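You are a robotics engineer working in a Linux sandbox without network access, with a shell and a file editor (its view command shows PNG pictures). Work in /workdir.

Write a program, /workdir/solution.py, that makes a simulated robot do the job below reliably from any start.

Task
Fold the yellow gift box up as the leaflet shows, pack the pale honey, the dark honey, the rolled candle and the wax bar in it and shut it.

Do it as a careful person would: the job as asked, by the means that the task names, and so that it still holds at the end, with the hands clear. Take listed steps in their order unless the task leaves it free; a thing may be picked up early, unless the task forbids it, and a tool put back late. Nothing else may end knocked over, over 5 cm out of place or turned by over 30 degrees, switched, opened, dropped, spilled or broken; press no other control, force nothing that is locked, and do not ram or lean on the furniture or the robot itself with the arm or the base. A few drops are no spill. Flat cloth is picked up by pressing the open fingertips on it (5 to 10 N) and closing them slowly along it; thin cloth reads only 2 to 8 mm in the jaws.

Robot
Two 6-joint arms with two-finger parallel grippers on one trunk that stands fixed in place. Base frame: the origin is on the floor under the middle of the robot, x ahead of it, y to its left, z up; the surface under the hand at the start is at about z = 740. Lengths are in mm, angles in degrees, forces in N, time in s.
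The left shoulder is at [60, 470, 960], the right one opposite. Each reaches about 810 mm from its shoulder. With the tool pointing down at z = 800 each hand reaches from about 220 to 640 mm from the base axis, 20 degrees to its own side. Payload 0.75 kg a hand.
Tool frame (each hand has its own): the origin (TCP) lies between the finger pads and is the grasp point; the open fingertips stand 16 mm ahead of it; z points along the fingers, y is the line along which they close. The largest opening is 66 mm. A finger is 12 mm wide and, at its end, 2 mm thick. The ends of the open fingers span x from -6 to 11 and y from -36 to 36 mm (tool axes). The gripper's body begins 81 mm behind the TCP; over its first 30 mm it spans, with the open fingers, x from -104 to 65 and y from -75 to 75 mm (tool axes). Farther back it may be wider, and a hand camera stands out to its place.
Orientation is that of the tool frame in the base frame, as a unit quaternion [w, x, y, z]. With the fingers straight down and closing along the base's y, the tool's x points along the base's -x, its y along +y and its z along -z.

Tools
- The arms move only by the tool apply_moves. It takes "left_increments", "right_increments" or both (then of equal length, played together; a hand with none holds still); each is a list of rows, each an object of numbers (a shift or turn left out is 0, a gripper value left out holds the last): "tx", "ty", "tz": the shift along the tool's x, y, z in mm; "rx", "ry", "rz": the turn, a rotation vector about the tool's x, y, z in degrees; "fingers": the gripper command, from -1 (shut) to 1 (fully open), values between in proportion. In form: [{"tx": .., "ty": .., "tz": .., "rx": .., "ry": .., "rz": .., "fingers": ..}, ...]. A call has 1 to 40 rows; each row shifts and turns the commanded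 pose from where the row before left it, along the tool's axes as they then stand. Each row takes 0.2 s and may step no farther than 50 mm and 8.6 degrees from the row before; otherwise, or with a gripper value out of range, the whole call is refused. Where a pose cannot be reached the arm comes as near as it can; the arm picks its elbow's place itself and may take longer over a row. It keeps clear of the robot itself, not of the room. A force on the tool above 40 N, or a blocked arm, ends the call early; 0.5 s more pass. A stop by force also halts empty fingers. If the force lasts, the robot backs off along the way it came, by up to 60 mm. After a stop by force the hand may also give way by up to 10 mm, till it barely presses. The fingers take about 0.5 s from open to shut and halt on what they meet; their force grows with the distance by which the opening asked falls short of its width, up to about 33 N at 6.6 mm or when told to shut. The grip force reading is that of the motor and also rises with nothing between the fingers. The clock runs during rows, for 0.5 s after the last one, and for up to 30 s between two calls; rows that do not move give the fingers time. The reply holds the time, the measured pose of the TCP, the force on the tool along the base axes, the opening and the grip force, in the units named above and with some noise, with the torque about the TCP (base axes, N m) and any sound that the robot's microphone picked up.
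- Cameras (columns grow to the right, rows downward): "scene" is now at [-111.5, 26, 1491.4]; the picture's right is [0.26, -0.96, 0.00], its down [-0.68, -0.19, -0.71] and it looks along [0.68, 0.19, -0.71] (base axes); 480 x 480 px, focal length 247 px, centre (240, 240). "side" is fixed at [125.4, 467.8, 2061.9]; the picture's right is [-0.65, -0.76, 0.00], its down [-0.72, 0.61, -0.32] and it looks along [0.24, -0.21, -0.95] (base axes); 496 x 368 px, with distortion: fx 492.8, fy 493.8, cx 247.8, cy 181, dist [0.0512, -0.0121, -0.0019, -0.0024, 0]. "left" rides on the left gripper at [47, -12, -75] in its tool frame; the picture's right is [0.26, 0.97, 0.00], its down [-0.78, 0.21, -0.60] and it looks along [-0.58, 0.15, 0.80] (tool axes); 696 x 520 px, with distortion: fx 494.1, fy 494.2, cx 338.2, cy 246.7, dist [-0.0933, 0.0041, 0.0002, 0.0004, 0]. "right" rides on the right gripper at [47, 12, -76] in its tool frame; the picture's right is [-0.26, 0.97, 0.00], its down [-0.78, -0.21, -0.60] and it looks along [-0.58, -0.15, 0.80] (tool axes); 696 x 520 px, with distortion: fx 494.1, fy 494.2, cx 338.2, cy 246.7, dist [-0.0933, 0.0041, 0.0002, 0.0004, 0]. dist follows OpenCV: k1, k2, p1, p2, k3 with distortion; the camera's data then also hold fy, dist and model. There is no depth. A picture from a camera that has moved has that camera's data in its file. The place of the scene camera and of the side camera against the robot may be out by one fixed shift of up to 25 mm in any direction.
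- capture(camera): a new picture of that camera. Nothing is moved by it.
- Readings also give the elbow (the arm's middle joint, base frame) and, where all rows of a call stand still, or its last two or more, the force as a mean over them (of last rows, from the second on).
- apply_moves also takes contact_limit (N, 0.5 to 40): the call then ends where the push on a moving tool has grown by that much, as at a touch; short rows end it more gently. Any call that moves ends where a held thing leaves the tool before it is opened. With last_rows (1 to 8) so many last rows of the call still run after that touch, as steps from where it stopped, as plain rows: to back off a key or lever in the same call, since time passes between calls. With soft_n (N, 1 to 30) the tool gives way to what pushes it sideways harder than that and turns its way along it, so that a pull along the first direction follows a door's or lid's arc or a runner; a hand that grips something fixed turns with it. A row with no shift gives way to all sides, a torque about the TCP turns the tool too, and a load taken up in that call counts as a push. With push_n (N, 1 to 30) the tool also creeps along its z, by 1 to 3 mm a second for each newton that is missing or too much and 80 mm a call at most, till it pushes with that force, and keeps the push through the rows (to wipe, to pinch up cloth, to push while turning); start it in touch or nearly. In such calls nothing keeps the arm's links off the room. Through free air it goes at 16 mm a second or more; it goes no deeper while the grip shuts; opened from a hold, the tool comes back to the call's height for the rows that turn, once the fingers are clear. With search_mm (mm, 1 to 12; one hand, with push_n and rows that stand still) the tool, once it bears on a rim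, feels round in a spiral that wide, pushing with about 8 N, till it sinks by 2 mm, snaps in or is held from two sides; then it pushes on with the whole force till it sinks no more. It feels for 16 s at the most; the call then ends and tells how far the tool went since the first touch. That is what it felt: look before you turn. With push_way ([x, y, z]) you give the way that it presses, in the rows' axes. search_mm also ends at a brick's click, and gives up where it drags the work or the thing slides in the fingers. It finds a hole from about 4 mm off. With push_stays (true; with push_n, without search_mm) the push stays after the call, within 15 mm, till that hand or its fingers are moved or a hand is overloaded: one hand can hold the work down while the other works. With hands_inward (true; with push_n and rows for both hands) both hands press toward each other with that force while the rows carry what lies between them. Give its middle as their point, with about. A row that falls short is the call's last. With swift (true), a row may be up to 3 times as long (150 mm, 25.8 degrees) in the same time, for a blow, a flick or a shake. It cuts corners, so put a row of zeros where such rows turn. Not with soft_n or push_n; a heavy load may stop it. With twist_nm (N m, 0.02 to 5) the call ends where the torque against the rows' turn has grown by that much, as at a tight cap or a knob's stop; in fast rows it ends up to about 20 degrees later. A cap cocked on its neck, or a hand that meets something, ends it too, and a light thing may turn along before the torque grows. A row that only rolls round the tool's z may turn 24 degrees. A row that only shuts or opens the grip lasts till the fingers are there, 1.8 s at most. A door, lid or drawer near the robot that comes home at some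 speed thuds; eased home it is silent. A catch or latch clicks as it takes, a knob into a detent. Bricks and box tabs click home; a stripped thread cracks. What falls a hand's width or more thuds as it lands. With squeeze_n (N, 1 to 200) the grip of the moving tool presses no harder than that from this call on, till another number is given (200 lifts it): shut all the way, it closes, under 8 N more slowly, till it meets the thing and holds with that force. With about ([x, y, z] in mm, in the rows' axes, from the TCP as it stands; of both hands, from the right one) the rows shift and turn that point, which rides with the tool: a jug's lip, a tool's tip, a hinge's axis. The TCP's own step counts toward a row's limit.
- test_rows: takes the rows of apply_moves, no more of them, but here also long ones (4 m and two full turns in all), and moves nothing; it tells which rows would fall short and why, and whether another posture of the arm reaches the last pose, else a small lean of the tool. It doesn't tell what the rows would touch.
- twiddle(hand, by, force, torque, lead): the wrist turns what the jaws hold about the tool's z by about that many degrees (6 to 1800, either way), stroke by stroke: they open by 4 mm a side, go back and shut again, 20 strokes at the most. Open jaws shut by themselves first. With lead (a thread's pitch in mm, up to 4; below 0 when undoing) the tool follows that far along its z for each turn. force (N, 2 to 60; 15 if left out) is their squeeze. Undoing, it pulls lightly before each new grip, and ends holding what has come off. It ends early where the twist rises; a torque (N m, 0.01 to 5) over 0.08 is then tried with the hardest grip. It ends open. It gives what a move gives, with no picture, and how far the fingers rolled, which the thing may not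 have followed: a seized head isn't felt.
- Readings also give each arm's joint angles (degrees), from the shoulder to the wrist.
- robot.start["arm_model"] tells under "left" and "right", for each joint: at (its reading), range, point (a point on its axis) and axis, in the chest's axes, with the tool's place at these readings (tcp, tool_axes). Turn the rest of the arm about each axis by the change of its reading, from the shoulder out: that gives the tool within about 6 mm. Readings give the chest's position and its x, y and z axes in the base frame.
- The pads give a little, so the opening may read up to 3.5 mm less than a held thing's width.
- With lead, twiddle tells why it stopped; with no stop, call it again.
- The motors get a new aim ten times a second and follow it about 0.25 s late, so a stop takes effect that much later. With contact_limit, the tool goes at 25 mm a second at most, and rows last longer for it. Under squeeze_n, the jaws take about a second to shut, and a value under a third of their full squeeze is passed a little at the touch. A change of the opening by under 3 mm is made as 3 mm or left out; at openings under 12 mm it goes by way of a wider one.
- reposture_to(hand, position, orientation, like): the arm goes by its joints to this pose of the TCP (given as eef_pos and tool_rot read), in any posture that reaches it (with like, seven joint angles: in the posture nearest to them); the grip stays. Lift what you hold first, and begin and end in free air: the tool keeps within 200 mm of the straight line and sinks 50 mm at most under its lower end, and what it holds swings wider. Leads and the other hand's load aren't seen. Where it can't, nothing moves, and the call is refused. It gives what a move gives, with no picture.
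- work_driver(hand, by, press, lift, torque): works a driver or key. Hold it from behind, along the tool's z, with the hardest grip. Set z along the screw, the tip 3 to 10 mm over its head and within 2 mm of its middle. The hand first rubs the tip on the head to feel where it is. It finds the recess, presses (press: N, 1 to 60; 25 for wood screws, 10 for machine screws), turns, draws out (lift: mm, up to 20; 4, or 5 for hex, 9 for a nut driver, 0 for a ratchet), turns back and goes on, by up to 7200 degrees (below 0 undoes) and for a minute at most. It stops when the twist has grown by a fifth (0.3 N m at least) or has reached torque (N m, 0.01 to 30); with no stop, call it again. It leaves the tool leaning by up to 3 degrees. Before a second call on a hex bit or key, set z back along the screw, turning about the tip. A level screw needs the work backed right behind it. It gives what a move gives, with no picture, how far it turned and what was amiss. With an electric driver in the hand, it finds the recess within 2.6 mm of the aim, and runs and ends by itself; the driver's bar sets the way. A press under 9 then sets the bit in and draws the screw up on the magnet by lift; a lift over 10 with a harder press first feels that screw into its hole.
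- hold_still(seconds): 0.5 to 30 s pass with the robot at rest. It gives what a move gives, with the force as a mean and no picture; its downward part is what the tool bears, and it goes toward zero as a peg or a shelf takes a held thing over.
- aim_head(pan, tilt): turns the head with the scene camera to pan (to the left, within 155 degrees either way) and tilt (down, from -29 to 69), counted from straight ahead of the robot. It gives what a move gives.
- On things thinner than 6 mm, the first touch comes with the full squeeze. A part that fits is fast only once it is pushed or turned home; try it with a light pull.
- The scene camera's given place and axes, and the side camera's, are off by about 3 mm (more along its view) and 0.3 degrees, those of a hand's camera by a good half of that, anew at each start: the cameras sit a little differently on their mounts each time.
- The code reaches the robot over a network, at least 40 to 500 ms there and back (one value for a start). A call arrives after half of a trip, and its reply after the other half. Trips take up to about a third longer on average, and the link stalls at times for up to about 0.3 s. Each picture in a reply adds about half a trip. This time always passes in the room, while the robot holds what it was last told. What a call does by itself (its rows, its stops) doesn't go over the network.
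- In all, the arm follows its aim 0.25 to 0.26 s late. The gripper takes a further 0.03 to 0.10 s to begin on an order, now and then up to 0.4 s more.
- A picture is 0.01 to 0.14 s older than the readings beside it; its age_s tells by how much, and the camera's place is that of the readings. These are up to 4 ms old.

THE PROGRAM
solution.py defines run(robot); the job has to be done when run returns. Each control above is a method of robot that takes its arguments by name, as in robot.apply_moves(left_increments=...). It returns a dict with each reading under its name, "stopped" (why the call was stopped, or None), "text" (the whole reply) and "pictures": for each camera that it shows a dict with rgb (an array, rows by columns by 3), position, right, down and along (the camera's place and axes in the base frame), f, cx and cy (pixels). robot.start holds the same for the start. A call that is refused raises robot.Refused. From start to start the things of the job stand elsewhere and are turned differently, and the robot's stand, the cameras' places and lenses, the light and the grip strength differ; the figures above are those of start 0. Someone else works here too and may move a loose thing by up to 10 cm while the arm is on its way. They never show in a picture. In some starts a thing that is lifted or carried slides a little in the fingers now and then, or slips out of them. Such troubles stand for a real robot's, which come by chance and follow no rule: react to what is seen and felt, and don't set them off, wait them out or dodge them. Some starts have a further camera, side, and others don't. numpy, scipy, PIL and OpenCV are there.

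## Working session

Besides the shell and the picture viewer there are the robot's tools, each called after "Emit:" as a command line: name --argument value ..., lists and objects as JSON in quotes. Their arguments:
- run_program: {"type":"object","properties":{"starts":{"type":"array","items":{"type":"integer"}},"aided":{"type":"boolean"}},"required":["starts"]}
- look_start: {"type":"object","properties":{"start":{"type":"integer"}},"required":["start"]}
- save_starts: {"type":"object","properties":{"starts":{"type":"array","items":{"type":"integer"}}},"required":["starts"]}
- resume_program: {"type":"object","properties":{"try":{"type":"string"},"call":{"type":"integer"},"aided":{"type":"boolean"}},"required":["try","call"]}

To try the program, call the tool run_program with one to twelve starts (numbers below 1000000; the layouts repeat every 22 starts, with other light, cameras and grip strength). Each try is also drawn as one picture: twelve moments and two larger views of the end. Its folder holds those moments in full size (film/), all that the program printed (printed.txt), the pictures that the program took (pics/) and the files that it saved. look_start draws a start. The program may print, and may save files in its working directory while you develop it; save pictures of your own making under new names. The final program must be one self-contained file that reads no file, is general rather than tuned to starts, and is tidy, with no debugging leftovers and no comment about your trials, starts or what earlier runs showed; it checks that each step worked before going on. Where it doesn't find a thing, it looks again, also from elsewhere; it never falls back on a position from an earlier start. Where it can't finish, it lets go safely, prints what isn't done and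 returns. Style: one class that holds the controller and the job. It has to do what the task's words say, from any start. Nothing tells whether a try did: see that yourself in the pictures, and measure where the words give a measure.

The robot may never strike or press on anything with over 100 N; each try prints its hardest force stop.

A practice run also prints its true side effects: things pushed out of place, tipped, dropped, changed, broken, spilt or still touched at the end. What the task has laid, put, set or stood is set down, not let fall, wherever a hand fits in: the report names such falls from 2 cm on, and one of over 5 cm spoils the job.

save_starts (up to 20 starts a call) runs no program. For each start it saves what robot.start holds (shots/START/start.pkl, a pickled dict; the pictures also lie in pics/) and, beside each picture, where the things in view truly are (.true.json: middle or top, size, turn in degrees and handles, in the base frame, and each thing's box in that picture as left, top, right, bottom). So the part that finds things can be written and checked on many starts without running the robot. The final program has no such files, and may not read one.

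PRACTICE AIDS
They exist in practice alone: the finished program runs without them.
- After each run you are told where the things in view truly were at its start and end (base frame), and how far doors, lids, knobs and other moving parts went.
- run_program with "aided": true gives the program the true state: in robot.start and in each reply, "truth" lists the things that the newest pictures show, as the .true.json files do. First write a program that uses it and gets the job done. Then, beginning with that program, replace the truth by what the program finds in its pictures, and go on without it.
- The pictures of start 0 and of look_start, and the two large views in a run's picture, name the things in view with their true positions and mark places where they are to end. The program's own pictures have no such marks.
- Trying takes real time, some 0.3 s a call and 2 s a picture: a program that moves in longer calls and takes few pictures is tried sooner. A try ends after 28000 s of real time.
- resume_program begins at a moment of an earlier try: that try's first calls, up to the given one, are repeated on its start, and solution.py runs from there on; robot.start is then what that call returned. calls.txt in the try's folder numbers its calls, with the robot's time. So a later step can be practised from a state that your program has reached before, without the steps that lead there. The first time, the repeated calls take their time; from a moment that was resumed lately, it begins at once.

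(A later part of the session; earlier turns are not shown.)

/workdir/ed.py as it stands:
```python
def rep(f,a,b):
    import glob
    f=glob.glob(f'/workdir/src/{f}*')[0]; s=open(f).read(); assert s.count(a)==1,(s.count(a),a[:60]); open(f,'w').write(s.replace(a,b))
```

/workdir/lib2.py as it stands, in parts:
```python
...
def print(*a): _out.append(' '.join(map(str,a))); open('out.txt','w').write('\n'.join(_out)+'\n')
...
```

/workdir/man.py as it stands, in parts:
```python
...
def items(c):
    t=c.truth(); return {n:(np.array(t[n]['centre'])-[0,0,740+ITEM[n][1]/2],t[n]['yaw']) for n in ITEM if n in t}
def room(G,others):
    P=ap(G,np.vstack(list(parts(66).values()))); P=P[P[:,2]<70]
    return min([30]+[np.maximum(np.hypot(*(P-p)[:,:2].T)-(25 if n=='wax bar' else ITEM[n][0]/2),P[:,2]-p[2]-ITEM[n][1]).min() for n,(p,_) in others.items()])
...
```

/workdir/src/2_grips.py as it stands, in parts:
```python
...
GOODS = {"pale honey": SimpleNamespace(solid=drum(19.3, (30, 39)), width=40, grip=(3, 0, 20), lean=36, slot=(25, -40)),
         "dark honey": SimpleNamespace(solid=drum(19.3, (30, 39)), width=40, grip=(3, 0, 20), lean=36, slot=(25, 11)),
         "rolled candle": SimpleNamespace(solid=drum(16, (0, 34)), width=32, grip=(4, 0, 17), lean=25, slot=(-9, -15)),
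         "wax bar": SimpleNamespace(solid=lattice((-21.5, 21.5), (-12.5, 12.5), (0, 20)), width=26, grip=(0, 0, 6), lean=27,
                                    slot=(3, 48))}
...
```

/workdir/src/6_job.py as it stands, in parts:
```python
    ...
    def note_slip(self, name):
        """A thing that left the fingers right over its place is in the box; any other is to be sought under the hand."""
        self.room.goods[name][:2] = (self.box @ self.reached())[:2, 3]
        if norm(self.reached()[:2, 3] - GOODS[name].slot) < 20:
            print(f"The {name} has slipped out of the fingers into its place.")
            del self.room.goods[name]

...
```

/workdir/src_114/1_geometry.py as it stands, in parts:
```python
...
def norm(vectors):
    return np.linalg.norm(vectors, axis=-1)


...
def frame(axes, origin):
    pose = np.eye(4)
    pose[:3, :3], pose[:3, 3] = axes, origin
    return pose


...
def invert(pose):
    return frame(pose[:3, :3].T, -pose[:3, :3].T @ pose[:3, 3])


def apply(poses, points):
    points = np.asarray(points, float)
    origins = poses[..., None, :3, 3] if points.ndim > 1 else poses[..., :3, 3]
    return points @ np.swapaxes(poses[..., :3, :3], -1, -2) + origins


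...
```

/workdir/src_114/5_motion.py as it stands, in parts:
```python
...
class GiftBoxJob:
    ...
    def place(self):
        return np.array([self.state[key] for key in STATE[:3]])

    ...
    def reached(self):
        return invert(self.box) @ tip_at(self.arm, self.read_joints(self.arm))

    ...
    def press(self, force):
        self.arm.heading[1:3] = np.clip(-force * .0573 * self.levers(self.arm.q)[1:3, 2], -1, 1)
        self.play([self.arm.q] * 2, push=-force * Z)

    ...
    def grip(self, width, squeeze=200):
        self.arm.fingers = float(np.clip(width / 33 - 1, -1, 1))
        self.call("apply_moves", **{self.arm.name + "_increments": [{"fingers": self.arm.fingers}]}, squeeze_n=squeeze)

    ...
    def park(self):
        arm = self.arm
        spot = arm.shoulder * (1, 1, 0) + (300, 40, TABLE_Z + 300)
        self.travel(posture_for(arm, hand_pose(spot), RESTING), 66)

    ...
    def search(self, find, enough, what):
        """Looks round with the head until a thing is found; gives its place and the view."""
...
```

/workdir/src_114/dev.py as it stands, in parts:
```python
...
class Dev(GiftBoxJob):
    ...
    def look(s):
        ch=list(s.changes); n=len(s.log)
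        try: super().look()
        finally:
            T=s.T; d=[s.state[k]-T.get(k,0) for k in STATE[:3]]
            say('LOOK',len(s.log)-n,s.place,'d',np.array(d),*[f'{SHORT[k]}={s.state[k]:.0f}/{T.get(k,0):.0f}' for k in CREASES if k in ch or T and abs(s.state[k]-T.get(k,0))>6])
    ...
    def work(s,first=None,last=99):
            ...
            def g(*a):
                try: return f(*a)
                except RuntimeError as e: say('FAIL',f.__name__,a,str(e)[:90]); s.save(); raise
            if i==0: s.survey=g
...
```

```bash
cd /workdir && python3 - <<'E'
from ed import rep
rep(6,'''    def set_down(self, pose):
''','''    def note_release(self):
        """The thing that the hand has held is now under it."""
        self.room.goods[self.arm.took[0]][:2] = (self.box @ self.reached())[:2, 3]
        self.arm.took = None

    def set_down(self, pose):
''')
rep(6,'''        self.grip(self.width + 8)
        self.arm.took = None
''','''        self.grip(self.width + 8)
        self.note_release()
''')
rep(6,'''    def note_slip(self, name):
        """A thing that left the fingers right over its place is in the box; any other is to be sought under the hand."""
        self.room.goods[name][:2] = (self.box @ self.reached())[:2, 3]
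        if norm(self.reached()[:2, 3] - GOODS[name].slot) < 20:
            print(f"The {name} has slipped out of the fingers into its place.")
            del self.room.goods[name]

''','')
rep(6,'''        del self.room.goods[name]
        self.look()
''','''        self.look()
        if name in self.room.goods:
            raise RuntimeError(f"the {name} has missed the box")
''')
rep(6,'''                    self.note_slip(arm.took[0])
''','''                    self.note_release()
''')
rep(6,'''                arm.took = None
                self.park()''','''                self.park()''')
rep(6,'''            except RuntimeError:
                if attempt ==''','''            except TROUBLE:
                if attempt ==''')
rep(6,'except RuntimeError as trouble','except TROUBLE as trouble')
rep(6,'suppress(RuntimeError)','suppress(*TROUBLE)')
rep(5,'''ATTEMPTS = 5
''','''ATTEMPTS = 5
# What a step raises when it fails, or when a picture makes no sense.
TROUBLE = RuntimeError, ValueError, cv2.error
''')
rep(5,'Poses and pushes are given in the box frame; trouble raises RuntimeError.','Poses and pushes are given in the box frame.')
rep(5,'''if those that were worked on don't show well."""
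''','''if those that were worked on don't show well.

        A thing that was let go between the box's walls is packed, and is no longer among the goods in the room.
        """
''')
rep(5,'''                self.state, self.changes = state, {}
                return
''','''                self.state, self.changes = state, {}
                self.room.goods = {name: place for name, place in self.room.goods.items()
                                   if (abs(apply(invert(self.box), place[:3])[:2]) > (45, 72)).any()}
                return
''')
E
grep -n "goods = self.room.goods" src/*.py; grep -h "LOOK.* bw=.* lbe=" data/11[124]*/out.txt | grep -o "bw=[0-9/]*" | tr '\n' ' '; echo; grep -h "LOOK.* fw=.* lfe=" data/11[124]*/out.txt | grep -o "fw=[0-9/]*" | tr '\n' ' '; echo; ./lg 114 60 72 125 "travel|reposture|settle" | cut -c1-110
```

```text
src/6_job.py:275:        goods = self.room.goods
bw=85/85 bw=61/62 bw=86/86 bw=63/65 bw=87/87 bw=71/72 bw=82/82 bw=63/64 bw=87/87 bw=62/63 bw=85/85 bw=70/72 bw=87/86 bw=71/73 bw=86/86 bw=69/70 bw=84/84 bw=69/71 bw=86/86 bw=69/70 bw=87/87 bw=71/71 bw=87/87 bw=71/72 bw=85/86 bw=70/72 bw=87/88 bw=71/73 bw=84/84 bw=62/64 bw=75/76 bw=73/79 bw=86/86 bw=67/68 bw=87/87 bw=66/67 bw=87/87 bw=69/71 bw=86/87 bw=68/71 
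fw=87/87 fw=68/72 fw=74/82 fw=87/87 fw=67/70 fw=87/87 fw=75/74 fw=86/86 fw=69/69 fw=86/86 fw=71/74 fw=87/87 fw=74/74 fw=86/86 fw=66/69 fw=87/87 fw=68/72 fw=87/87 fw=73/73 fw=86/86 fw=74/74 fw=87/87 fw=70/70 fw=87/87 fw=71/74 fw=87/87 fw=68/72 fw=88/88 fw=75/74 fw=86/86 fw=68/72 fw=87/87 fw=68/73 fw=87/87 fw=74/73 fw=87/87 fw=75/75 fw=88/87 fw=69/72 
74 approach [98 111 24] e [2.3 2.9 -2. ] F [-4 7 8] w 56.0 box[-2 3 2]0/0 
77 raise_wall [98 111 25] e [-0.2 -1.7 3.4] F [6 -3 -4] w 2.0 box[-1 -4 2]-0/0 lbe=46
78 grip [98 111 25] e [-0.1 -1.8 3.5] F [5 -3 -3] w 2.0 box[-1 -4 2]-0/0 
79 raise_wall [162 54 26] e [-100.5 65.1 17.4] F [3 -1 4] w 2.0 box[-3 -5 2]0/1 lbe=16 bw=65
80 raise_wall [162 54 26] e [-3.6 4.3 15.7] F [-7 3 4] w 1.8 box[51 -22 2]-32/1 lbe=-14 bw=118
81 raise_wall [162 54 26] e [5. -4.6 9.7] F [6 -2 12] w 5.5 box[61 -25 4]-39/2 lbe=-26 low=2 bw=148
82 wait [20 116 26] e [6.8 -0.6 9.5] F [8 3 12] w 5.5 box[-14 -9 5]-2/2 lfe=2
83 raise_wall [55 122 43] e [-0.8 -3.3 1.1] F [-8 -2 5] w 1.8 box[-14 -9 41]-6/15 lbe=5 lwt=8 liw=5 bw=94
84 grip [55 122 43] e [-0.9 -3.3 1. ] F [-1 -1 0] w 29.8 box[-13 -3 1]-5/0 lbe=3 lwt=1 liw=1 bw=87
85 raise_wall [54 169 80] e [1.3 -1.9 2.5] F [-2 -2 -4] w 29.8 box[-13 -3 1]-5/0 
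LOOK 1 [434.7 264.9 -7.6] d [2.6 -2.2 -0.4] bw=86/87 lbe=3/3
#87 step3 raise_wall[-1] t=191
90 pry_ear [-85 114 2] e [-0.1 -0.3 -0.1] F [1 2 9] w 65.8 box[-3 2 2]0/0 
91 press [-85 114 2] e [0. -0.2 -0.1] F [1 0 14] w 66.0 box[-3 2 2]0/0 
92 pry_ear [-85 112 1] e [-0.1 0.4 0. ] F [2 4 19] w 61.5 box[-3 2 2]0/0 
93 pry_ear [-85 100 24] e [-4.5 -2. -3.7] F [-2 8 15] w 46.5 box[-3 0 2]2/0 lfe=14
94 pry_ear [-85 100 25] e [0.6 -1. 0.7] F [7 -5 -6] w 48.2 box[-3 0 2]3/0 
95 pry_ear [-85 110 32] e [0.7 -2. 1.3] F [7 -3 -4] w 65.8 box[-3 0 2]3/0 
96 pry_ear [-85 114 60] e [1.2 -3. 1.3] F [8 -1 -5] w 65.8 box[-3 0 2]3/0 
LOOK 1 [436.3 262.7 -5. ] d [4.4 -2.3 -0. ] lfe=13/14
FAIL raise_wall (-1,) the crease ('front ear', 1) stands at 13 degrees only
LOOK 1 [434.7 263.3 -5.3] d [2.7 -1.7 -0.3]
106 pry_ear [-85 114 2] e [0.8 -0.7 0. ] F [3 0 6] w 65.8 box[-3 1 2]0/0 
107 press [-85 114 2] e [0.8 -0.6 -0.1] F [1 0 11] w 65.8 box[-3 1 2]0/0 
108 pry_ear [-85 111 1] e [0.3 -0.2 0.2] F [0 3 17] w 58.0 box[-3 2 2]0/0 
109 pry_ear [-85 99 24] e [-2.5 -1.4 -1.8] F [-1 7 18] w 50.0 box[-4 2 2]2/0 lfe=72
110 pry_ear [-85 99 26] e [0. 0. 0.] F [-1 2 0] w 45.0 box[-2 -5 2]3/0 lfe=34
111 pry_ear [-85 100 24] e [-0.8 1.3 -1.4] F [-5 2 4] w 45.0 box[-2 -4 2]3/0 lfe=28
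112 pry_ear [-85 110 32] e [-1.3 0.7 -0.6] F [6 -5 -5] w 66.0 box[0 -9 2]3/0 lfe=15
113 pry_ear [-85 115 60] e [1.7 -1.2 -1.7] F [7 -2 -4] w 66.0 box[0 -9 2]3/0 
LOOK 1 [436.5 252.5 -2.5] d [2.9 -2.2 -0.3] lfe=14/15
FAIL raise_wall (-1,) the crease ('front ear', 1) stands at 14 degrees only
LOOK 1 [436.5 253.3 -2.5] d [2.9 -1.4 -0.3]
124 pry_ear [-85 114 2] e [-0.2 0.4 -0.1] F [0 1 8] w 65.8 box[-3 1 2]0/0 
125 press [-85 114 2] e [-0. 0.7 -0.3] F [-2 1 22] w 66.0 box[-3 1 2]0/0 
```

```bash
cd /workdir && cat > u15.py <<'E'
import re,glob,numpy as np
R=[]
for f in sorted(glob.glob('data/1[01]*_start*/out.txt')):
    if int(f.split('/')[1][:3])<105: continue
    L=[l for l in open(f) if re.match(r'(\d+ \w+ \[|LOOK)',l)]
    for i,l in enumerate(L):
        if ' press ' in l and ' pry_ear ' in L[i-1]:
            def F(l): return np.array(re.search(r'F \[(.*?)\]',l)[1].split(),int)
            def e(l): return np.array(re.search(r' e \[(.*?)\]',l)[1].split(),float)
            def w(l): return float(re.search(r' w (\S+)',l)[1])
            j=next(k for k in range(i,len(L)) if L[k].startswith('LOOK')) if any(x.startswith('LOOK') for x in L[i:]) else None
            if j is None: continue
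            ears=re.findall(r' (l[fb]e)=(-?\d+)',''.join(L[i:j])); res=re.search(r'(l[fb]e)=(-?\d+)',L[j])
            R.append((int(res[2]),res[1],f.split('/')[1],F(L[i-1])[2],F(l)[2],F(L[i+1])[2],F(L[i+2])[2],w(L[i+1]),w(L[i+2]),e(L[i+2]).tolist(),[int(x[1]) for x in ears]))
R.sort(); print(len(R))
for r in R[:22]+R[22::6]: print(*r)
E
python3 u15.py
```

```text
102
7 lfe 108_start19 11 19 29 16 59.6 46.7 [-0.9, -2.4, -2.6] [6]
13 lfe 108_start3 4 15 19 13 59.6 45.5 [-3.6, -2.4, -4.5] [12]
13 lfe 114_start60 9 14 19 15 61.5 46.5 [-4.5, -2.0, -3.7] [14]
14 lbe 108_start3 9 17 21 16 61.0 47.0 [-2.4, -1.4, -4.0] [14]
14 lfe 114_start60 6 11 17 18 58.0 50.0 [-2.5, -1.4, -1.8] [72, 34, 28, 15]
15 lbe 109_start13 5 19 19 18 60.3 49.8 [-2.9, 0.3, -2.4] [49, 21, 16]
16 lbe 112_start24 8 19 18 16 60.0 44.4 [-2.0, -3.4, -3.6] [17]
18 lbe 108_start19 11 29 27 21 59.1 52.2 [0.1, 0.1, 0.0] [53, 24, 18]
19 lfe 108_start0 4 10 20 13 61.4 46.4 [-3.8, -1.2, -4.3] [18]
20 lbe 114_start44 6 13 14 18 59.7 48.3 [-2.3, -0.8, -4.1] [21]
21 lfe 109_start11 7 14 21 19 59.5 53.2 [-1.8, -0.1, -1.0] [56, 25, 22]
21 lfe 109_start8 2 15 14 20 59.6 49.3 [-3.6, 1.1, -1.7] [50, 21]
22 lfe 109_start0 8 19 22 18 61.2 48.8 [-3.2, -0.1, -2.5] [49, 22]
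22 lfe 109_start10 4 11 15 19 59.3 48.8 [-2.4, 1.1, -2.5] [50, 22]
22 lfe 112_start28 10 17 24 21 59.7 49.0 [-1.4, -1.5, -1.1] [50, 22]
23 lbe 108_start14 10 19 20 20 62.1 52.8 [-0.5, -0.2, -0.8] [54, 25]
23 lbe 109_start10 4 19 21 20 60.2 52.8 [-0.1, 1.6, -1.7] [53, 24]
23 lbe 112_start25 6 12 22 21 59.9 54.3 [-0.9, -0.4, -0.6] [55, 24]
23 lfe 112_start25 8 21 24 20 60.8 51.7 [-3.0, 0.8, -1.4] [54, 24]
23 lfe 114_start56 12 20 26 19 60.2 51.6 [-0.8, -0.4, -0.7] [53, 23]
24 lbe 106_start7 5 18 14 22 60.6 55.2 [0.3, 0.3, 0.2] [56, 25]
24 lbe 108_start15 10 22 17 24 60.2 55.0 [-0.9, -0.2, 0.7] [56, 25]
24 lbe 108_start6 14 22 27 23 59.8 54.7 [0.9, -0.3, 1.3] [56, 24]
24 lbe 112_start41 15 29 27 25 59.1 54.1 [0.3, -0.3, 0.7] [56, 24]
25 lbe 105_start2 8 18 20 22 59.8 54.3 [-1.3, 0.1, -1.0] [56, 26]
25 lbe 108_start4 8 20 20 22 61.1 55.5 [-0.3, -0.0, 0.6] [57, 26]
25 lbe 112_start26 9 19 18 25 60.6 54.9 [-0.4, 0.1, 0.5] [57, 26]
25 lbe 114_start55 6 22 16 21 60.5 54.5 [-0.2, 1.6, -0.4] [56, 26]
25 lfe 108_start11 6 15 20 19 60.0 53.6 [-1.2, 0.2, -0.8] [56, 25]
26 lbe 109_start15 12 23 19 24 60.8 55.0 [0.2, 0.7, 1.2] [56, 26]
26 lfe 108_start1 8 21 18 21 61.4 55.3 [0.6, -1.0, 0.1] [58, 26]
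26 lfe 112_start24 11 21 25 24 61.2 55.4 [1.1, -1.0, -0.1] [59, 26]
26 lfe 112_start40 14 24 21 24 60.5 54.6 [-1.1, 0.3, 0.4] [58, 26]
27 lfe 106_start9 11 21 20 22 60.8 55.2 [-0.6, -0.2, 0.2] [59, 27]
27 lfe 114_start54 10 20 16 22 60.3 54.8 [-0.6, -0.7, 0.2] [58, 27]
34 lfe 108_start0 4 11 22 16 55.3 45.4 [-3.3, -0.3, -3.6] [69, 62, 34]
```

```bash
cd /workdir && python3 - <<'E'
from ed import rep
rep(6,'''        self.press(23)
''','''        self.press(23)
        force = 23 + np.clip(20 - self.load, 0, 6)
''')
rep(6,'push=(0, -2, -23)','push=(0, -2, -force)')
rep(6,'push=(0, -3, -26)','push=(0, -3, -force - 4)')
E
sed -i "s/except RuntimeError as e: say('FAIL'/except Exception as e: say('FAIL'/" src/dev.py; cat full.txt; ./mk < dryjob.txt; python3 dry.py "[1,17,6,11]" 2>&1 | tail -12 | cut -c1-200; ./mk < full.txt
```

```text
ATTEMPTS=3
def job(robot): Dev(robot).work()
1 ok 328 838 DRY 430,295,22 m30| 455,305,2 430,350,-18 m29| 440,350,-12 m30| 430,335,-20 m28| 425,270,10 m30| Rp 370,265,10 m30| m30| m30| m30| (30, 3, [178, 490, 917], ['raise_wall', 'approach', 'go'
 HALT the left hand can't get at the pale honey; 17 ok 308 787 DRY m24| 425,300,-6 420,325,-22 m29| 440,325,-12 m30| 430,335,-20 m28| 425,270,10 m30| 370,265,10 m30| m30| m30| m30| (29, 5, [213, 156, 
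 HALT the left hand can't get at the pale honey; 6 ok 308 773 DRY m29| 390,350,-18 360,450,-4 m30| 395,450,0 m30| 450,415,-8 m28| 455,390,28 m30| 405,370,26 m30| m30| m30| m30| (24, 7, [209, 340, 824]
 HALT the left hand can't get at the pale honey; 11 ok 328 842 DRY 305,145,-6 m30| 385,185,-20 420,325,-22 m29| 440,325,-12 m30| 430,335,-20 m28| 420,270,10 m30| Rp 365,265,10 m30| m30| m30| m30| (29,
 HALT the left hand can't get at the pale honey; 
```

```bash
cd /workdir && cat dryjob.txt | cut -c1-260
```

```text
class Dry(Dev):
    def survey(s):
        r=pickle.load(open('/workdir/data/rooms.pkl','rb'))[s.robot.r.lay]; s.truth(); s.low=(99,); s.pl=[]
        s.state.update(zip(STATE,r['box'])); s.room.leaflet=r['leaflet']; s.room.table=r['table']
        s.room.goods={k:np.r_[s.things[k]['centre'][:2],s.things[k]['yaw'],8,0] for k in GOODS if k in s.things}; s.room.board=board_under(s.room.goods,np.r_[np.mean(list(s.room.goods.values()),0)[:2],0]) if not r['board'] else np.r_[r['board']['centre'][:2],r
        for a in s.right,s.left:
            with s.using(a): s.park()
        with s.using(s.right): s.look_at_goods(0,list(GOODS),s.room.board); s.park()
    def snapshot(s): pass
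    def reached(s): return s.aimed()
    def save(s,tag=''): pass
    def look(s): s.photograph(apply(s.box,(0,0,20)),390); s.state=s.expected; s.changes={}
    def look_at_goods(s,n,w,near): [s.photograph(np.r_[near[:2],770],250+35*len(w),a) for a in(45,-45)]
    def rep(s,tag=''): s.clicked=True
    @property
    def width(s): return 38 if s.arm.fingers<-.9 and {'take','set_down'}&{f.name for f in traceback.extract_stack()} else super().width
    def better_place(s,name,grips):
        p=super().better_place(name,grips); s.pl.append('%.0f,%.0f,%.0f'%tuple(p) if (p!=s.place).any() else 'm%.0f|'%s.merits(STAGES[name],p[None])[0]); return p
    def present(s,n): super().present(n); s.pl.append('R'+n[0])
    def play(s,ps,*a,**k):
        r=SimpleNamespace(leaflet=s.room.leaflet,board=None,goods={})
        P=np.vstack([apply(tip_at(s.arm,q),HAND_CORNERS) for q in ps]); P=P[(P[:,0]>200)|(P[:,2]<950)]; c=clearance(r,P); s.low=min(s.low,(round(c.min()),s.done,P[c.argmin()].astype(int).tolist(),[f.name for f in traceback.extract_stack()][-4:-1])); super().pl
def say(*a): _out.append(' '.join(map(str,a)))
still_there=lambda *a:True
def job(robot):
    j=Dry(robot)
    try: j.work()
    finally: say('DRY',' '.join(j.pl),j.low,*[l for l in _out if l.startswith('FAIL')][:2],'\n')
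```

```bash
cd /workdir && for f in dryjob.txt dry2.txt; do sed -i 's/s.state=s.expected; s.changes={}$/s.state=s.expected; s.changes={}; s.room.goods={n:p for n,p in s.room.goods.items() if norm(p[:2]-s.place[:2])>70}/' $f; done; ./mk < dryjob.txt; python3 dry.py "[1,17,6,11]" 2>&1 | tail -12 | cut -c1-250; ./mk < full.txt
```

```text
1 ok 427 1106 DRY 430,295,22 m30| 455,305,2 430,350,-18 m29| 440,350,-12 m30| 430,335,-20 m28| 425,270,10 m30| Rp Rr Rw 385,255,12 m30| 445,275,26 m30| (30, 3, [178, 490, 917], ['raise_wall', 'approach', 'go']) 
; 17 ok 419 1081 DRY m24| 425,300,-6 420,325,-22 m29| 440,325,-12 m30| 430,335,-20 m28| 425,270,10 m30| Rd Rr Rw 385,255,12 m30| 445,275,26 m30| (29, 5, [213, 156, 852], ['fold_ear', 'approach', 'go']) 
; 6 ok 383 979 DRY m29| 390,350,-18 360,450,-4 m30| 395,450,0 m30| 450,415,-8 m28| 455,390,28 m30| 370,260,20 m30| 440,260,30 m30| (19, 30, [204, 273, 840], ['g', 'fold_tuck', 'go']) 
; 11 ok 439 1139 DRY 305,145,-6 m30| 385,185,-20 420,325,-22 m29| 440,325,-12 m30| 430,335,-20 m28| 420,270,10 m30| Rp Rd Rr Rw 385,255,12 m30| 445,275,26 m30| (24, 22, [209, -280, 848], ['present', 'take', 'go']) 
; 
```

Emit:
run_program --starts '[20,52,60,64,67,72,77,78,83,85]' --aided true

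```text
start 20: the program ran to its end; ended at 856 s after 382 calls; force stops 2, the hardest at 40 N; side effects: gift front is still touched; picture: runs/115_start20/film.png
truly, at the start (base frame, mm): yellow gift box middle [405.0, 355.0, 741.0], turned -104.0 degrees; pale honey middle [451.0, -22.0, 767.0], turned 71.0 degrees; yellow gift box inside top [409.0, 354.0, 743.0], turned -104.0 degrees; dark honey middle [478.0, 53.0, 767.0], turned 71.0 degrees; rolled candle middle [546.0, -56.0, 765.0], turned 71.0 degrees; wax bar middle [572.0, 20.0, 758.0], turned 161.0 degrees; honey gift fittings board middle [512.0, -1.0, 744.0], turned 71.0 degrees; yellow gift box right inner wall middle [357.0, 167.0, 741.0], turned to 0.0 degrees (shut 90.0, open 0.0); yellow gift box front wall middle [320.0, 376.0, 741.0], turned to 0.0 degrees (shut 90.0, open 0.0); yellow gift box left outer wall middle [435.0, 476.0, 741.0], turned to -0.0 degrees (shut 90.0, open 0.0); yellow gift box left front ear middle [349.0, 488.0, 741.0], turned to -0.0 degrees (shut 90.0, open 0.0); yellow gift box back wall middle [490.0, 333.0, 741.0], turned to -0.0 degrees (shut 90.0, open 0.0); yellow gift box left wall top middle [444.0, 510.0, 741.0], turned to 0.0 degrees (shut 90.0, open 0.0); yellow gift box left back ear middle [517.0, 445.0, 741.0], turned to 0.0 degrees (shut 90.0, open 0.0); yellow gift box right wall top middle [366.0, 200.0, 741.0], turned to 0.0 degrees (shut 90.0, open 0.0); yellow gift box left inner wall middle [452.0, 543.0, 741.0], turned to 0.0 degrees (shut 90.0, open 0.0)
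truly, at the end (base frame, mm): yellow gift box middle [433.0, 494.0, 741.0], turned -84.0 degrees; pale honey middle [451.0, -22.0, 767.0], turned 71.0 degrees; yellow gift box inside top [437.0, 495.0, 743.0], turned -84.0 degrees; dark honey middle [478.0, 53.0, 767.0], turned 71.0 degrees; rolled candle middle [546.0, -56.0, 765.0], turned 71.0 degrees; wax bar middle [572.0, 20.0, 758.0], turned 161.0 degrees; yellow gift box left inner wall middle [422.0, 599.0, 809.0], turned to 66.0 degrees (shut 90.0, open 0.0); yellow gift box left front ear middle [393.0, 581.0, 771.0], turned to 89.3 degrees (shut 90.0, open 0.0); yellow gift box left back ear middle [461.0, 592.0, 776.0], turned to 79.7 degrees (shut 90.0, open 0.0); yellow gift box left wall top middle [419.0, 627.0, 794.0], turned to 40.7 degrees (shut 90.0, open 0.0); yellow gift box front wall middle [378.0, 489.0, 773.0], turned to 92.4 degrees (shut 90.0, open 0.0); yellow gift box left outer wall middle [421.0, 607.0, 766.0], turned to 50.5 degrees (shut 90.0, open 0.0); yellow gift box lid middle [515.0, 503.0, 857.0], turned to -0.7 degrees (shut 90.0, open 0.0); yellow gift box left lid wing middle [505.0, 608.0, 857.0], turned to -2.6 degrees (shut 90.0, open 0.0); yellow gift box back wall middle [496.0, 501.0, 772.0], turned to 77.7 degrees (shut 90.0, open 0.0); yellow gift box tuck flap middle [533.0, 505.0, 937.0], turned to -0.0 degrees (shut 90.0, open 0.0)
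truly, parts that move: yellow gift box right inner wall turns from 90 (shut) to 0 (open) degrees: 0 at the start, -0.2 to 1.3 on the way, 1.1 at the end; yellow gift box front wall turns from 90 (shut) to 0 (open) degrees: 0 at the start, -0.6 to 147.7 on the way, 92.4 at the end; yellow gift box left outer wall turns from 90 (shut) to 0 (open) degrees: -0 at the start, -0 to 90.4 on the way, 50.5 at the end; yellow gift box left front ear turns from 90 (shut) to 0 (open) degrees: -0 at the start, -25.2 to 156.6 on the way, 89.3 at the end; yellow gift box back wall turns from 90 (shut) to 0 (open) degrees: -0 at the start, -0 to 146.7 on the way, 77.7 at the end; yellow gift box left wall top turns from 90 (shut) to 0 (open) degrees: 0 at the start, 0 to 78.8 on the way, 40.7 at the end; yellow gift box left back ear turns from 90 (shut) to 0 (open) degrees: 0 at the start, -24.6 to 136.6 on the way, 79.7 at the end; yellow gift box right wall top turns from 90 (shut) to 0 (open) degrees: 0 at the start, -0.2 to 1.2 on the way, 1.1 at the end

start 52: the program ran to its end; ended at 1064 s after 429 calls; force stops 0; side effects: dark honey was let fall 4 cm into its place; picture: runs/115_start52/film.png
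truly, at the start (base frame, mm): yellow gift box middle [294.0, 208.0, 741.0], turned -104.0 degrees; pale honey middle [323.0, -226.0, 767.0], turned 141.0 degrees; yellow gift box inside top [298.0, 207.0, 743.0], turned -104.0 degrees; dark honey middle [261.0, -176.0, 767.0], turned 141.0 degrees; rolled candle middle [386.0, -149.0, 765.0], turned 141.0 degrees; wax bar middle [324.0, -98.0, 758.0], turned -129.0 degrees; yellow gift box back wall middle [379.0, 187.0, 741.0], turned to -0.0 degrees (shut 90.0, open 0.0); honey gift fittings board middle [324.0, -162.0, 744.0], turned 141.0 degrees; yellow gift box lid middle [463.0, 167.0, 741.0], turned to -0.0 degrees (shut 90.0, open 0.0); yellow gift box right back ear middle [351.0, 76.0, 741.0], turned to 0.0 degrees (shut 90.0, open 0.0); yellow gift box left back ear middle [405.0, 300.0, 741.0], turned to 0.0 degrees (shut 90.0, open 0.0); yellow gift box right lid wing middle [439.0, 65.0, 741.0], turned to 0.0 degrees (shut 90.0, open 0.0); yellow gift box left lid wing middle [488.0, 269.0, 741.0], turned to 0.0 degrees (shut 90.0, open 0.0); yellow gift box right outer wall middle [264.0, 87.0, 741.0], turned to -0.0 degrees (shut 90.0, open 0.0); yellow gift box left outer wall middle [323.0, 330.0, 741.0], turned to -0.0 degrees (shut 90.0, open 0.0); yellow gift box tuck flap middle [544.0, 148.0, 741.0], turned to -0.0 degrees (shut 90.0, open 0.0)
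truly, at the end (base frame, mm): yellow gift box middle [431.0, 306.0, 741.0], turned -72.0 degrees; pale honey middle [470.0, 277.0, 762.0], turned -12.0 degrees; yellow gift box inside top [434.0, 307.0, 743.0], turned -72.0 degrees; dark honey middle [378.0, -117.0, 768.0], turned 41.0 degrees; rolled candle middle [393.0, -157.0, 765.0], turned 148.0 degrees; wax bar middle [324.0, -98.0, 758.0], turned -129.0 degrees; yellow gift box right lid wing middle [518.0, 223.0, 860.0], turned to 0.2 degrees (shut 90.0, open 0.0); yellow gift box tuck flap middle [486.0, 324.0, 942.0], turned to -0.0 degrees (shut 90.0, open 0.0); yellow gift box right wall top middle [459.0, 220.0, 804.0], turned to 93.5 degrees (shut 90.0, open 0.0); yellow gift box lid middle [486.0, 323.0, 859.0], turned to -0.1 degrees (shut 90.0, open 0.0); yellow gift box right front ear middle [429.0, 210.0, 772.0], turned to 89.5 degrees (shut 90.0, open 0.0); yellow gift box right outer wall middle [460.0, 217.0, 773.0], turned to 89.6 degrees (shut 90.0, open 0.0); yellow gift box right inner wall middle [458.0, 223.0, 773.0], turned to 85.8 degrees (shut 90.0, open 0.0); yellow gift box right back ear middle [489.0, 230.0, 772.0], turned to 89.5 degrees (shut 90.0, open 0.0); yellow gift box front wall middle [377.0, 288.0, 773.0], turned to 89.4 degrees (shut 90.0, open 0.0); yellow gift box back wall middle [485.0, 323.0, 773.0], turned to 89.5 degrees (shut 90.0, open 0.0)
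truly, parts that move: yellow gift box back wall turns from 90 (shut) to 0 (open) degrees: -0 at the start, -0 to 146.5 on the way, 89.5 at the end; yellow gift box lid turns from 90 (shut) to 0 (open) degrees: -0 at the start, -0.2 to 0.3 on the way, -0.1 at the end; yellow gift box right back ear turns from 90 (shut) to 0 (open) degrees: 0 at the start, -10.7 to 163 on the way, 89.5 at the end; yellow gift box left back ear turns from 90 (shut) to 0 (open) degrees: 0 at the start, -23.4 to 164.5 on the way, 89.5 at the end; yellow gift box right lid wing turns from 90 (shut) to 0 (open) degrees: 0 at the start, 0 to 0.3 on the way, 0.2 at the end; yellow gift box left lid wing turns from 90 (shut) to 0 (open) degrees: 0 at the start, 0 to 0.4 on the way, 0.3 at the end; yellow gift box right outer wall turns from 90 (shut) to 0 (open) degrees: -0 at the start, -0 to 90.4 on the way, 89.6 at the end; yellow gift box left outer wall turns from 90 (shut) to 0 (open) degrees: -0 at the start, -0 to 90.4 on the way, 89.6 at the end

start 60: the program ran to its end; ended at 1398 s after 601 calls; force stops 0; side effects: none; picture: runs/115_start60/film.png
truly, at the start (base frame, mm): yellow gift box middle [364.0, 250.0, 741.0], turned -49.0 degrees; pale honey middle [561.0, -34.0, 767.0], turned -94.0 degrees; yellow gift box inside top [367.0, 253.0, 743.0], turned -49.0 degrees; dark honey middle [555.0, -114.0, 767.0], turned -94.0 degrees; rolled candle middle [461.0, -26.0, 765.0], turned -94.0 degrees; wax bar middle [455.0, -106.0, 758.0], turned -4.0 degrees; yellow gift box back wall middle [430.0, 308.0, 741.0], turned to -0.0 degrees (shut 90.0, open 0.0); yellow gift box right outer wall middle [445.0, 156.0, 741.0], turned to -0.0 degrees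 (shut 90.0, open 0.0); yellow gift box front wall middle [297.0, 193.0, 741.0], turned to 0.0 degrees (shut 90.0, open 0.0); honey gift fittings board middle [508.0, -70.0, 744.0], turned -94.0 degrees; yellow gift box right back ear middle [504.0, 220.0, 741.0], turned to 0.0 degrees (shut 90.0, open 0.0); yellow gift box right front ear middle [373.0, 107.0, 741.0], turned to -0.0 degrees (shut 90.0, open 0.0); yellow gift box right wall top middle [468.0, 129.0, 741.0], turned to 0.0 degrees (shut 90.0, open 0.0); yellow gift box left outer wall middle [282.0, 345.0, 741.0], turned to -0.0 degrees (shut 90.0, open 0.0); yellow gift box left back ear middle [354.0, 394.0, 741.0], turned to 0.0 degrees (shut 90.0, open 0.0); yellow gift box lid middle [496.0, 364.0, 741.0], turned to -0.0 degrees (shut 90.0, open 0.0)
truly, at the end (base frame, mm): yellow gift box middle [446.0, 270.0, 741.0], turned -58.0 degrees; pale honey middle [490.0, 243.0, 762.0], turned -1.0 degrees; dark honey middle [460.0, 292.0, 762.0], turned 74.0 degrees; rolled candle middle [444.0, 249.0, 760.0], turned -10.0 degrees; wax bar middle [417.0, 306.0, 753.0], turned 33.0 degrees; yellow gift box left wall top middle [398.0, 347.0, 804.0], turned to 93.7 degrees (shut 90.0, open 0.0); yellow gift box lid middle [446.0, 270.0, 804.0], turned to 89.2 degrees (shut 90.0, open 0.0); yellow gift box left lid wing middle [403.0, 339.0, 781.0], turned to 91.4 degrees (shut 90.0, open 0.0); yellow gift box left front ear middle [371.0, 330.0, 772.0], turned to 89.5 degrees (shut 90.0, open 0.0); yellow gift box left outer wall middle [397.0, 349.0, 773.0], turned to 89.6 degrees (shut 90.0, open 0.0); yellow gift box left inner wall middle [400.0, 343.0, 773.0], turned to 85.6 degrees (shut 90.0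, open 0.0); yellow gift box tuck flap middle [400.0, 241.0, 776.0], turned to 90.5 degrees (shut 90.0, open 0.0); yellow gift box left back ear middle [425.0, 363.0, 771.0], turned to 89.5 degrees (shut 90.0, open 0.0); yellow gift box front wall middle [398.0, 240.0, 773.0], turned to 89.2 degrees (shut 90.0, open 0.0); yellow gift box right wall top middle [494.0, 193.0, 804.0], turned to 92.8 degrees (shut 90.0, open 0.0); yellow gift box back wall middle [493.0, 299.0, 773.0], turned to 91.1 degrees (shut 90.0, open 0.0)
truly, parts that move: yellow gift box back wall turns from 90 (shut) to 0 (open) degrees: -0 at the start, -0 to 147.9 on the way, 91.1 at the end; yellow gift box right outer wall turns from 90 (shut) to 0 (open) degrees: -0 at the start, -0 to 90.4 on the way, 89.6 at the end; yellow gift box front wall turns from 90 (shut) to 0 (open) degrees: 0 at the start, -0.1 to 147.9 on the way, 89.2 at the end; yellow gift box right back ear turns from 90 (shut) to 0 (open) degrees: 0 at the start, -13.1 to 131.3 on the way, 89.5 at the end; yellow gift box right front ear turns from 90 (shut) to 0 (open) degrees: -0 at the start, -12.5 to 154.8 on the way, 89.5 at the end; yellow gift box right wall top turns from 90 (shut) to 0 (open) degrees: 0 at the start, -0.1 to 99.7 on the way, 92.8 at the end; yellow gift box left outer wall turns from 90 (shut) to 0 (open) degrees: -0 at the start, -0 to 90.4 on the way, 89.6 at the end; yellow gift box left back ear turns from 90 (shut) to 0 (open) degrees: 0 at the start, -25.9 to 133.6 on the way, 89.5 at the end

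start 64: the program ran to its end; ended at 1221 s after 555 calls; force stops 0; side effects: none; picture: runs/115_start64/film.png
truly, at the start (base frame, mm): yellow gift box middle [405.0, 355.0, 741.0], turned -104.0 degrees; pale honey middle [451.0, -22.0, 767.0], turned 71.0 degrees; yellow gift box inside top [409.0, 354.0, 743.0], turned -104.0 degrees; dark honey middle [478.0, 53.0, 767.0], turned 71.0 degrees; rolled candle middle [546.0, -56.0, 765.0], turned 71.0 degrees; wax bar middle [572.0, 20.0, 758.0], turned 161.0 degrees; yellow gift box right outer wall middle [374.0, 234.0, 741.0], turned to -0.0 degrees (shut 90.0, open 0.0); yellow gift box front wall middle [320.0, 376.0, 741.0], turned to 0.0 degrees (shut 90.0, open 0.0); yellow gift box right front ear middle [293.0, 265.0, 741.0], turned to -0.0 degrees (shut 90.0, open 0.0); yellow gift box back wall middle [490.0, 333.0, 741.0], turned to -0.0 degrees (shut 90.0, open 0.0); yellow gift box right wall top middle [366.0, 200.0, 741.0], turned to 0.0 degrees (shut 90.0, open 0.0); yellow gift box right back ear middle [461.0, 222.0, 741.0], turned to 0.0 degrees (shut 90.0, open 0.0); yellow gift box right inner wall middle [357.0, 167.0, 741.0], turned to 0.0 degrees (shut 90.0, open 0.0); yellow gift box left outer wall middle [435.0, 476.0, 741.0], turned to -0.0 degrees (shut 90.0, open 0.0); yellow gift box left front ear middle [349.0, 488.0, 741.0], turned to -0.0 degrees (shut 90.0, open 0.0); yellow gift box left back ear middle [517.0, 445.0, 741.0], turned to 0.0 degrees (shut 90.0, open 0.0)
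truly, at the end (base frame, mm): yellow gift box middle [450.0, 278.0, 741.0], turned -59.0 degrees; pale honey middle [488.0, 252.0, 762.0], turned 163.0 degrees; dark honey middle [462.0, 297.0, 762.0], turned 121.0 degrees; rolled candle middle [440.0, 253.0, 760.0], turned 87.0 degrees; wax bar middle [421.0, 315.0, 753.0], turned -148.0 degrees; yellow gift box left wall top middle [404.0, 355.0, 804.0], turned to 92.8 degrees (shut 90.0, open 0.0); yellow gift box lid middle [451.0, 278.0, 803.0], turned to 90.6 degrees (shut 90.0, open 0.0); yellow gift box left lid wing middle [409.0, 348.0, 780.0], turned to 91.3 degrees (shut 90.0, open 0.0); yellow gift box left front ear middle [376.0, 338.0, 772.0], turned to 89.5 degrees (shut 90.0, open 0.0); yellow gift box left outer wall middle [402.0, 358.0, 773.0], turned to 89.6 degrees (shut 90.0, open 0.0); yellow gift box left inner wall middle [406.0, 352.0, 773.0], turned to 86.5 degrees (shut 90.0, open 0.0); yellow gift box tuck flap middle [404.0, 250.0, 773.0], turned to 89.1 degrees (shut 90.0, open 0.0); yellow gift box front wall middle [402.0, 248.0, 773.0], turned to 89.2 degrees (shut 90.0, open 0.0); yellow gift box left back ear middle [430.0, 371.0, 771.0], turned to 89.5 degrees (shut 90.0, open 0.0); yellow gift box right wall top middle [497.0, 201.0, 804.0], turned to 93.5 degrees (shut 90.0, open 0.0); yellow gift box back wall middle [498.0, 307.0, 773.0], turned to 91.2 degrees (shut 90.0, open 0.0)
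truly, parts that move: yellow gift box right outer wall turns from 90 (shut) to 0 (open) degrees: -0 at the start, -0 to 90.4 on the way, 89.6 at the end; yellow gift box front wall turns from 90 (shut) to 0 (open) degrees: 0 at the start, -0.9 to 147.9 on the way, 89.2 at the end; yellow gift box right front ear turns from 90 (shut) to 0 (open) degrees: -0 at the start, -12.2 to 158.8 on the way, 89.5 at the end; yellow gift box back wall turns from 90 (shut) to 0 (open) degrees: -0 at the start, -0 to 148.7 on the way, 91.2 at the end; yellow gift box right wall top turns from 90 (shut) to 0 (open) degrees: 0 at the start, 0 to 99.7 on the way, 93.5 at the end; yellow gift box right back ear turns from 90 (shut) to 0 (open) degrees: 0 at the start, -13.9 to 148.8 on the way, 89.5 at the end; yellow gift box right inner wall turns from 90 (shut) to 0 (open) degrees: 0 at the start, -0.1 to 108.4 on the way, 85.9 at the end; yellow gift box left outer wall turns from 90 (shut) to 0 (open) degrees: -0 at the start, -0 to 90.4 on the way, 89.6 at the end

start 67: the program ran to its end; ended at 1293 s after 613 calls; force stops 0; side effects: none; picture: runs/115_start67/film.png
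truly, at the start (base frame, mm): yellow gift box middle [453.0, 288.0, 741.0], turned -70.0 degrees; pale honey middle [541.0, -100.0, 767.0], turned 132.0 degrees; yellow gift box inside top [457.0, 289.0, 743.0], turned -70.0 degrees; dark honey middle [487.0, -41.0, 767.0], turned 132.0 degrees; rolled candle middle [615.0, -33.0, 765.0], turned 132.0 degrees; wax bar middle [561.0, 27.0, 758.0], turned -138.0 degrees; yellow gift box front wall middle [371.0, 258.0, 741.0], turned to 0.0 degrees (shut 90.0, open 0.0); yellow gift box back wall middle [536.0, 318.0, 741.0], turned to -0.0 degrees (shut 90.0, open 0.0); yellow gift box left outer wall middle [411.0, 405.0, 741.0], turned to -0.0 degrees (shut 90.0, open 0.0); yellow gift box left front ear middle [333.0, 367.0, 741.0], turned to -0.0 degrees (shut 90.0, open 0.0); yellow gift box right outer wall middle [496.0, 170.0, 741.0], turned to -0.0 degrees (shut 90.0, open 0.0); yellow gift box right front ear middle [411.0, 150.0, 741.0], turned to -0.0 degrees (shut 90.0, open 0.0); yellow gift box left wall top middle [399.0, 438.0, 741.0], turned to 0.0 degrees (shut 90.0, open 0.0); yellow gift box left back ear middle [496.0, 425.0, 741.0], turned to 0.0 degrees (shut 90.0, open 0.0); yellow gift box right wall top middle [508.0, 137.0, 741.0], turned to 0.0 degrees (shut 90.0, open 0.0); yellow gift box right back ear middle [574.0, 209.0, 741.0], turned to 0.0 degrees (shut 90.0, open 0.0)
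truly, at the end (base frame, mm): yellow gift box middle [463.0, 256.0, 741.0], turned -64.0 degrees; pale honey middle [503.0, 225.0, 762.0], turned -74.0 degrees; dark honey middle [480.0, 275.0, 762.0], turned 135.0 degrees; rolled candle middle [460.0, 235.0, 760.0], turned -141.0 degrees; wax bar middle [443.0, 298.0, 753.0], turned 28.0 degrees; yellow gift box left wall top middle [423.0, 337.0, 804.0], turned to 92.8 degrees (shut 90.0, open 0.0); yellow gift box lid middle [463.0, 256.0, 802.0], turned to 91.0 degrees (shut 90.0, open 0.0); yellow gift box left front ear middle [394.0, 322.0, 772.0], turned to 89.5 degrees (shut 90.0, open 0.0); yellow gift box left lid wing middle [427.0, 329.0, 779.0], turned to 91.0 degrees (shut 90.0, open 0.0); yellow gift box left outer wall middle [421.0, 340.0, 773.0], turned to 89.6 degrees (shut 90.0, open 0.0); yellow gift box left inner wall middle [424.0, 333.0, 773.0], turned to 86.6 degrees (shut 90.0, open 0.0); yellow gift box front wall middle [412.0, 231.0, 773.0], turned to 89.2 degrees (shut 90.0, open 0.0); yellow gift box tuck flap middle [415.0, 232.0, 772.0], turned to 88.7 degrees (shut 90.0, open 0.0); yellow gift box left back ear middle [450.0, 350.0, 771.0], turned to 89.5 degrees (shut 90.0, open 0.0); yellow gift box right wall top middle [503.0, 175.0, 804.0], turned to 92.9 degrees (shut 90.0, open 0.0); yellow gift box back wall middle [513.0, 281.0, 773.0], turned to 91.2 degrees (shut 90.0, open 0.0)
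truly, parts that move: yellow gift box front wall turns from 90 (shut) to 0 (open) degrees: 0 at the start, 0 to 146 on the way, 89.2 at the end; yellow gift box back wall turns from 90 (shut) to 0 (open) degrees: -0 at the start, -0.1 to 146.6 on the way, 91.2 at the end; yellow gift box left outer wall turns from 90 (shut) to 0 (open) degrees: -0 at the start, -0 to 90.5 on the way, 89.6 at the end; yellow gift box left front ear turns from 90 (shut) to 0 (open) degrees: -0 at the start, -20.8 to 145.9 on the way, 89.5 at the end; yellow gift box right outer wall turns from 90 (shut) to 0 (open) degrees: -0 at the start, -0 to 90.4 on the way, 89.6 at the end; yellow gift box right front ear turns from 90 (shut) to 0 (open) degrees: -0 at the start, -9.2 to 148.4 on the way, 89.5 at the end; yellow gift box left wall top turns from 90 (shut) to 0 (open) degrees: 0 at the start, 0 to 92.8 on the way, 92.8 at the end; yellow gift box left back ear turns from 90 (shut) to 0 (open) degrees: 0 at the start, -23.2 to 140.6 on the way, 89.5 at the end

start 72: the program ran to its end; ended at 1083 s after 511 calls; force stops 0; side effects: none; picture: runs/115_start72/film.png
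truly, at the start (base frame, mm): yellow gift box middle [331.0, 348.0, 741.0], turned -90.0 degrees; pale honey middle [558.0, -2.0, 767.0], turned -149.0 degrees; yellow gift box inside top [335.0, 348.0, 743.0], turned -90.0 degrees; dark honey middle [490.0, -44.0, 767.0], turned -149.0 degrees; rolled candle middle [506.0, 83.0, 765.0], turned -149.0 degrees; wax bar middle [438.0, 41.0, 758.0], turned -59.0 degrees; yellow gift box back wall middle [420.0, 348.0, 741.0], turned to -0.0 degrees (shut 90.0, open 0.0); yellow gift box left back ear middle [418.0, 463.0, 741.0], turned to 0.0 degrees (shut 90.0, open 0.0); yellow gift box left outer wall middle [332.0, 473.0, 741.0], turned to -0.0 degrees (shut 90.0, open 0.0); yellow gift box front wall middle [244.0, 348.0, 741.0], turned to 0.0 degrees (shut 90.0, open 0.0); yellow gift box right back ear middle [418.0, 233.0, 741.0], turned to 0.0 degrees (shut 90.0, open 0.0); yellow gift box lid middle [506.0, 348.0, 741.0], turned to -0.0 degrees (shut 90.0, open 0.0); yellow gift box right outer wall middle [331.0, 223.0, 741.0], turned to -0.0 degrees (shut 90.0, open 0.0); yellow gift box left wall top middle [332.0, 508.0, 741.0], turned to 0.0 degrees (shut 90.0, open 0.0); yellow gift box left front ear middle [245.0, 463.0, 741.0], turned to -0.0 degrees (shut 90.0, open 0.0); yellow gift box left lid wing middle [506.0, 453.0, 741.0], turned to 0.0 degrees (shut 90.0, open 0.0)
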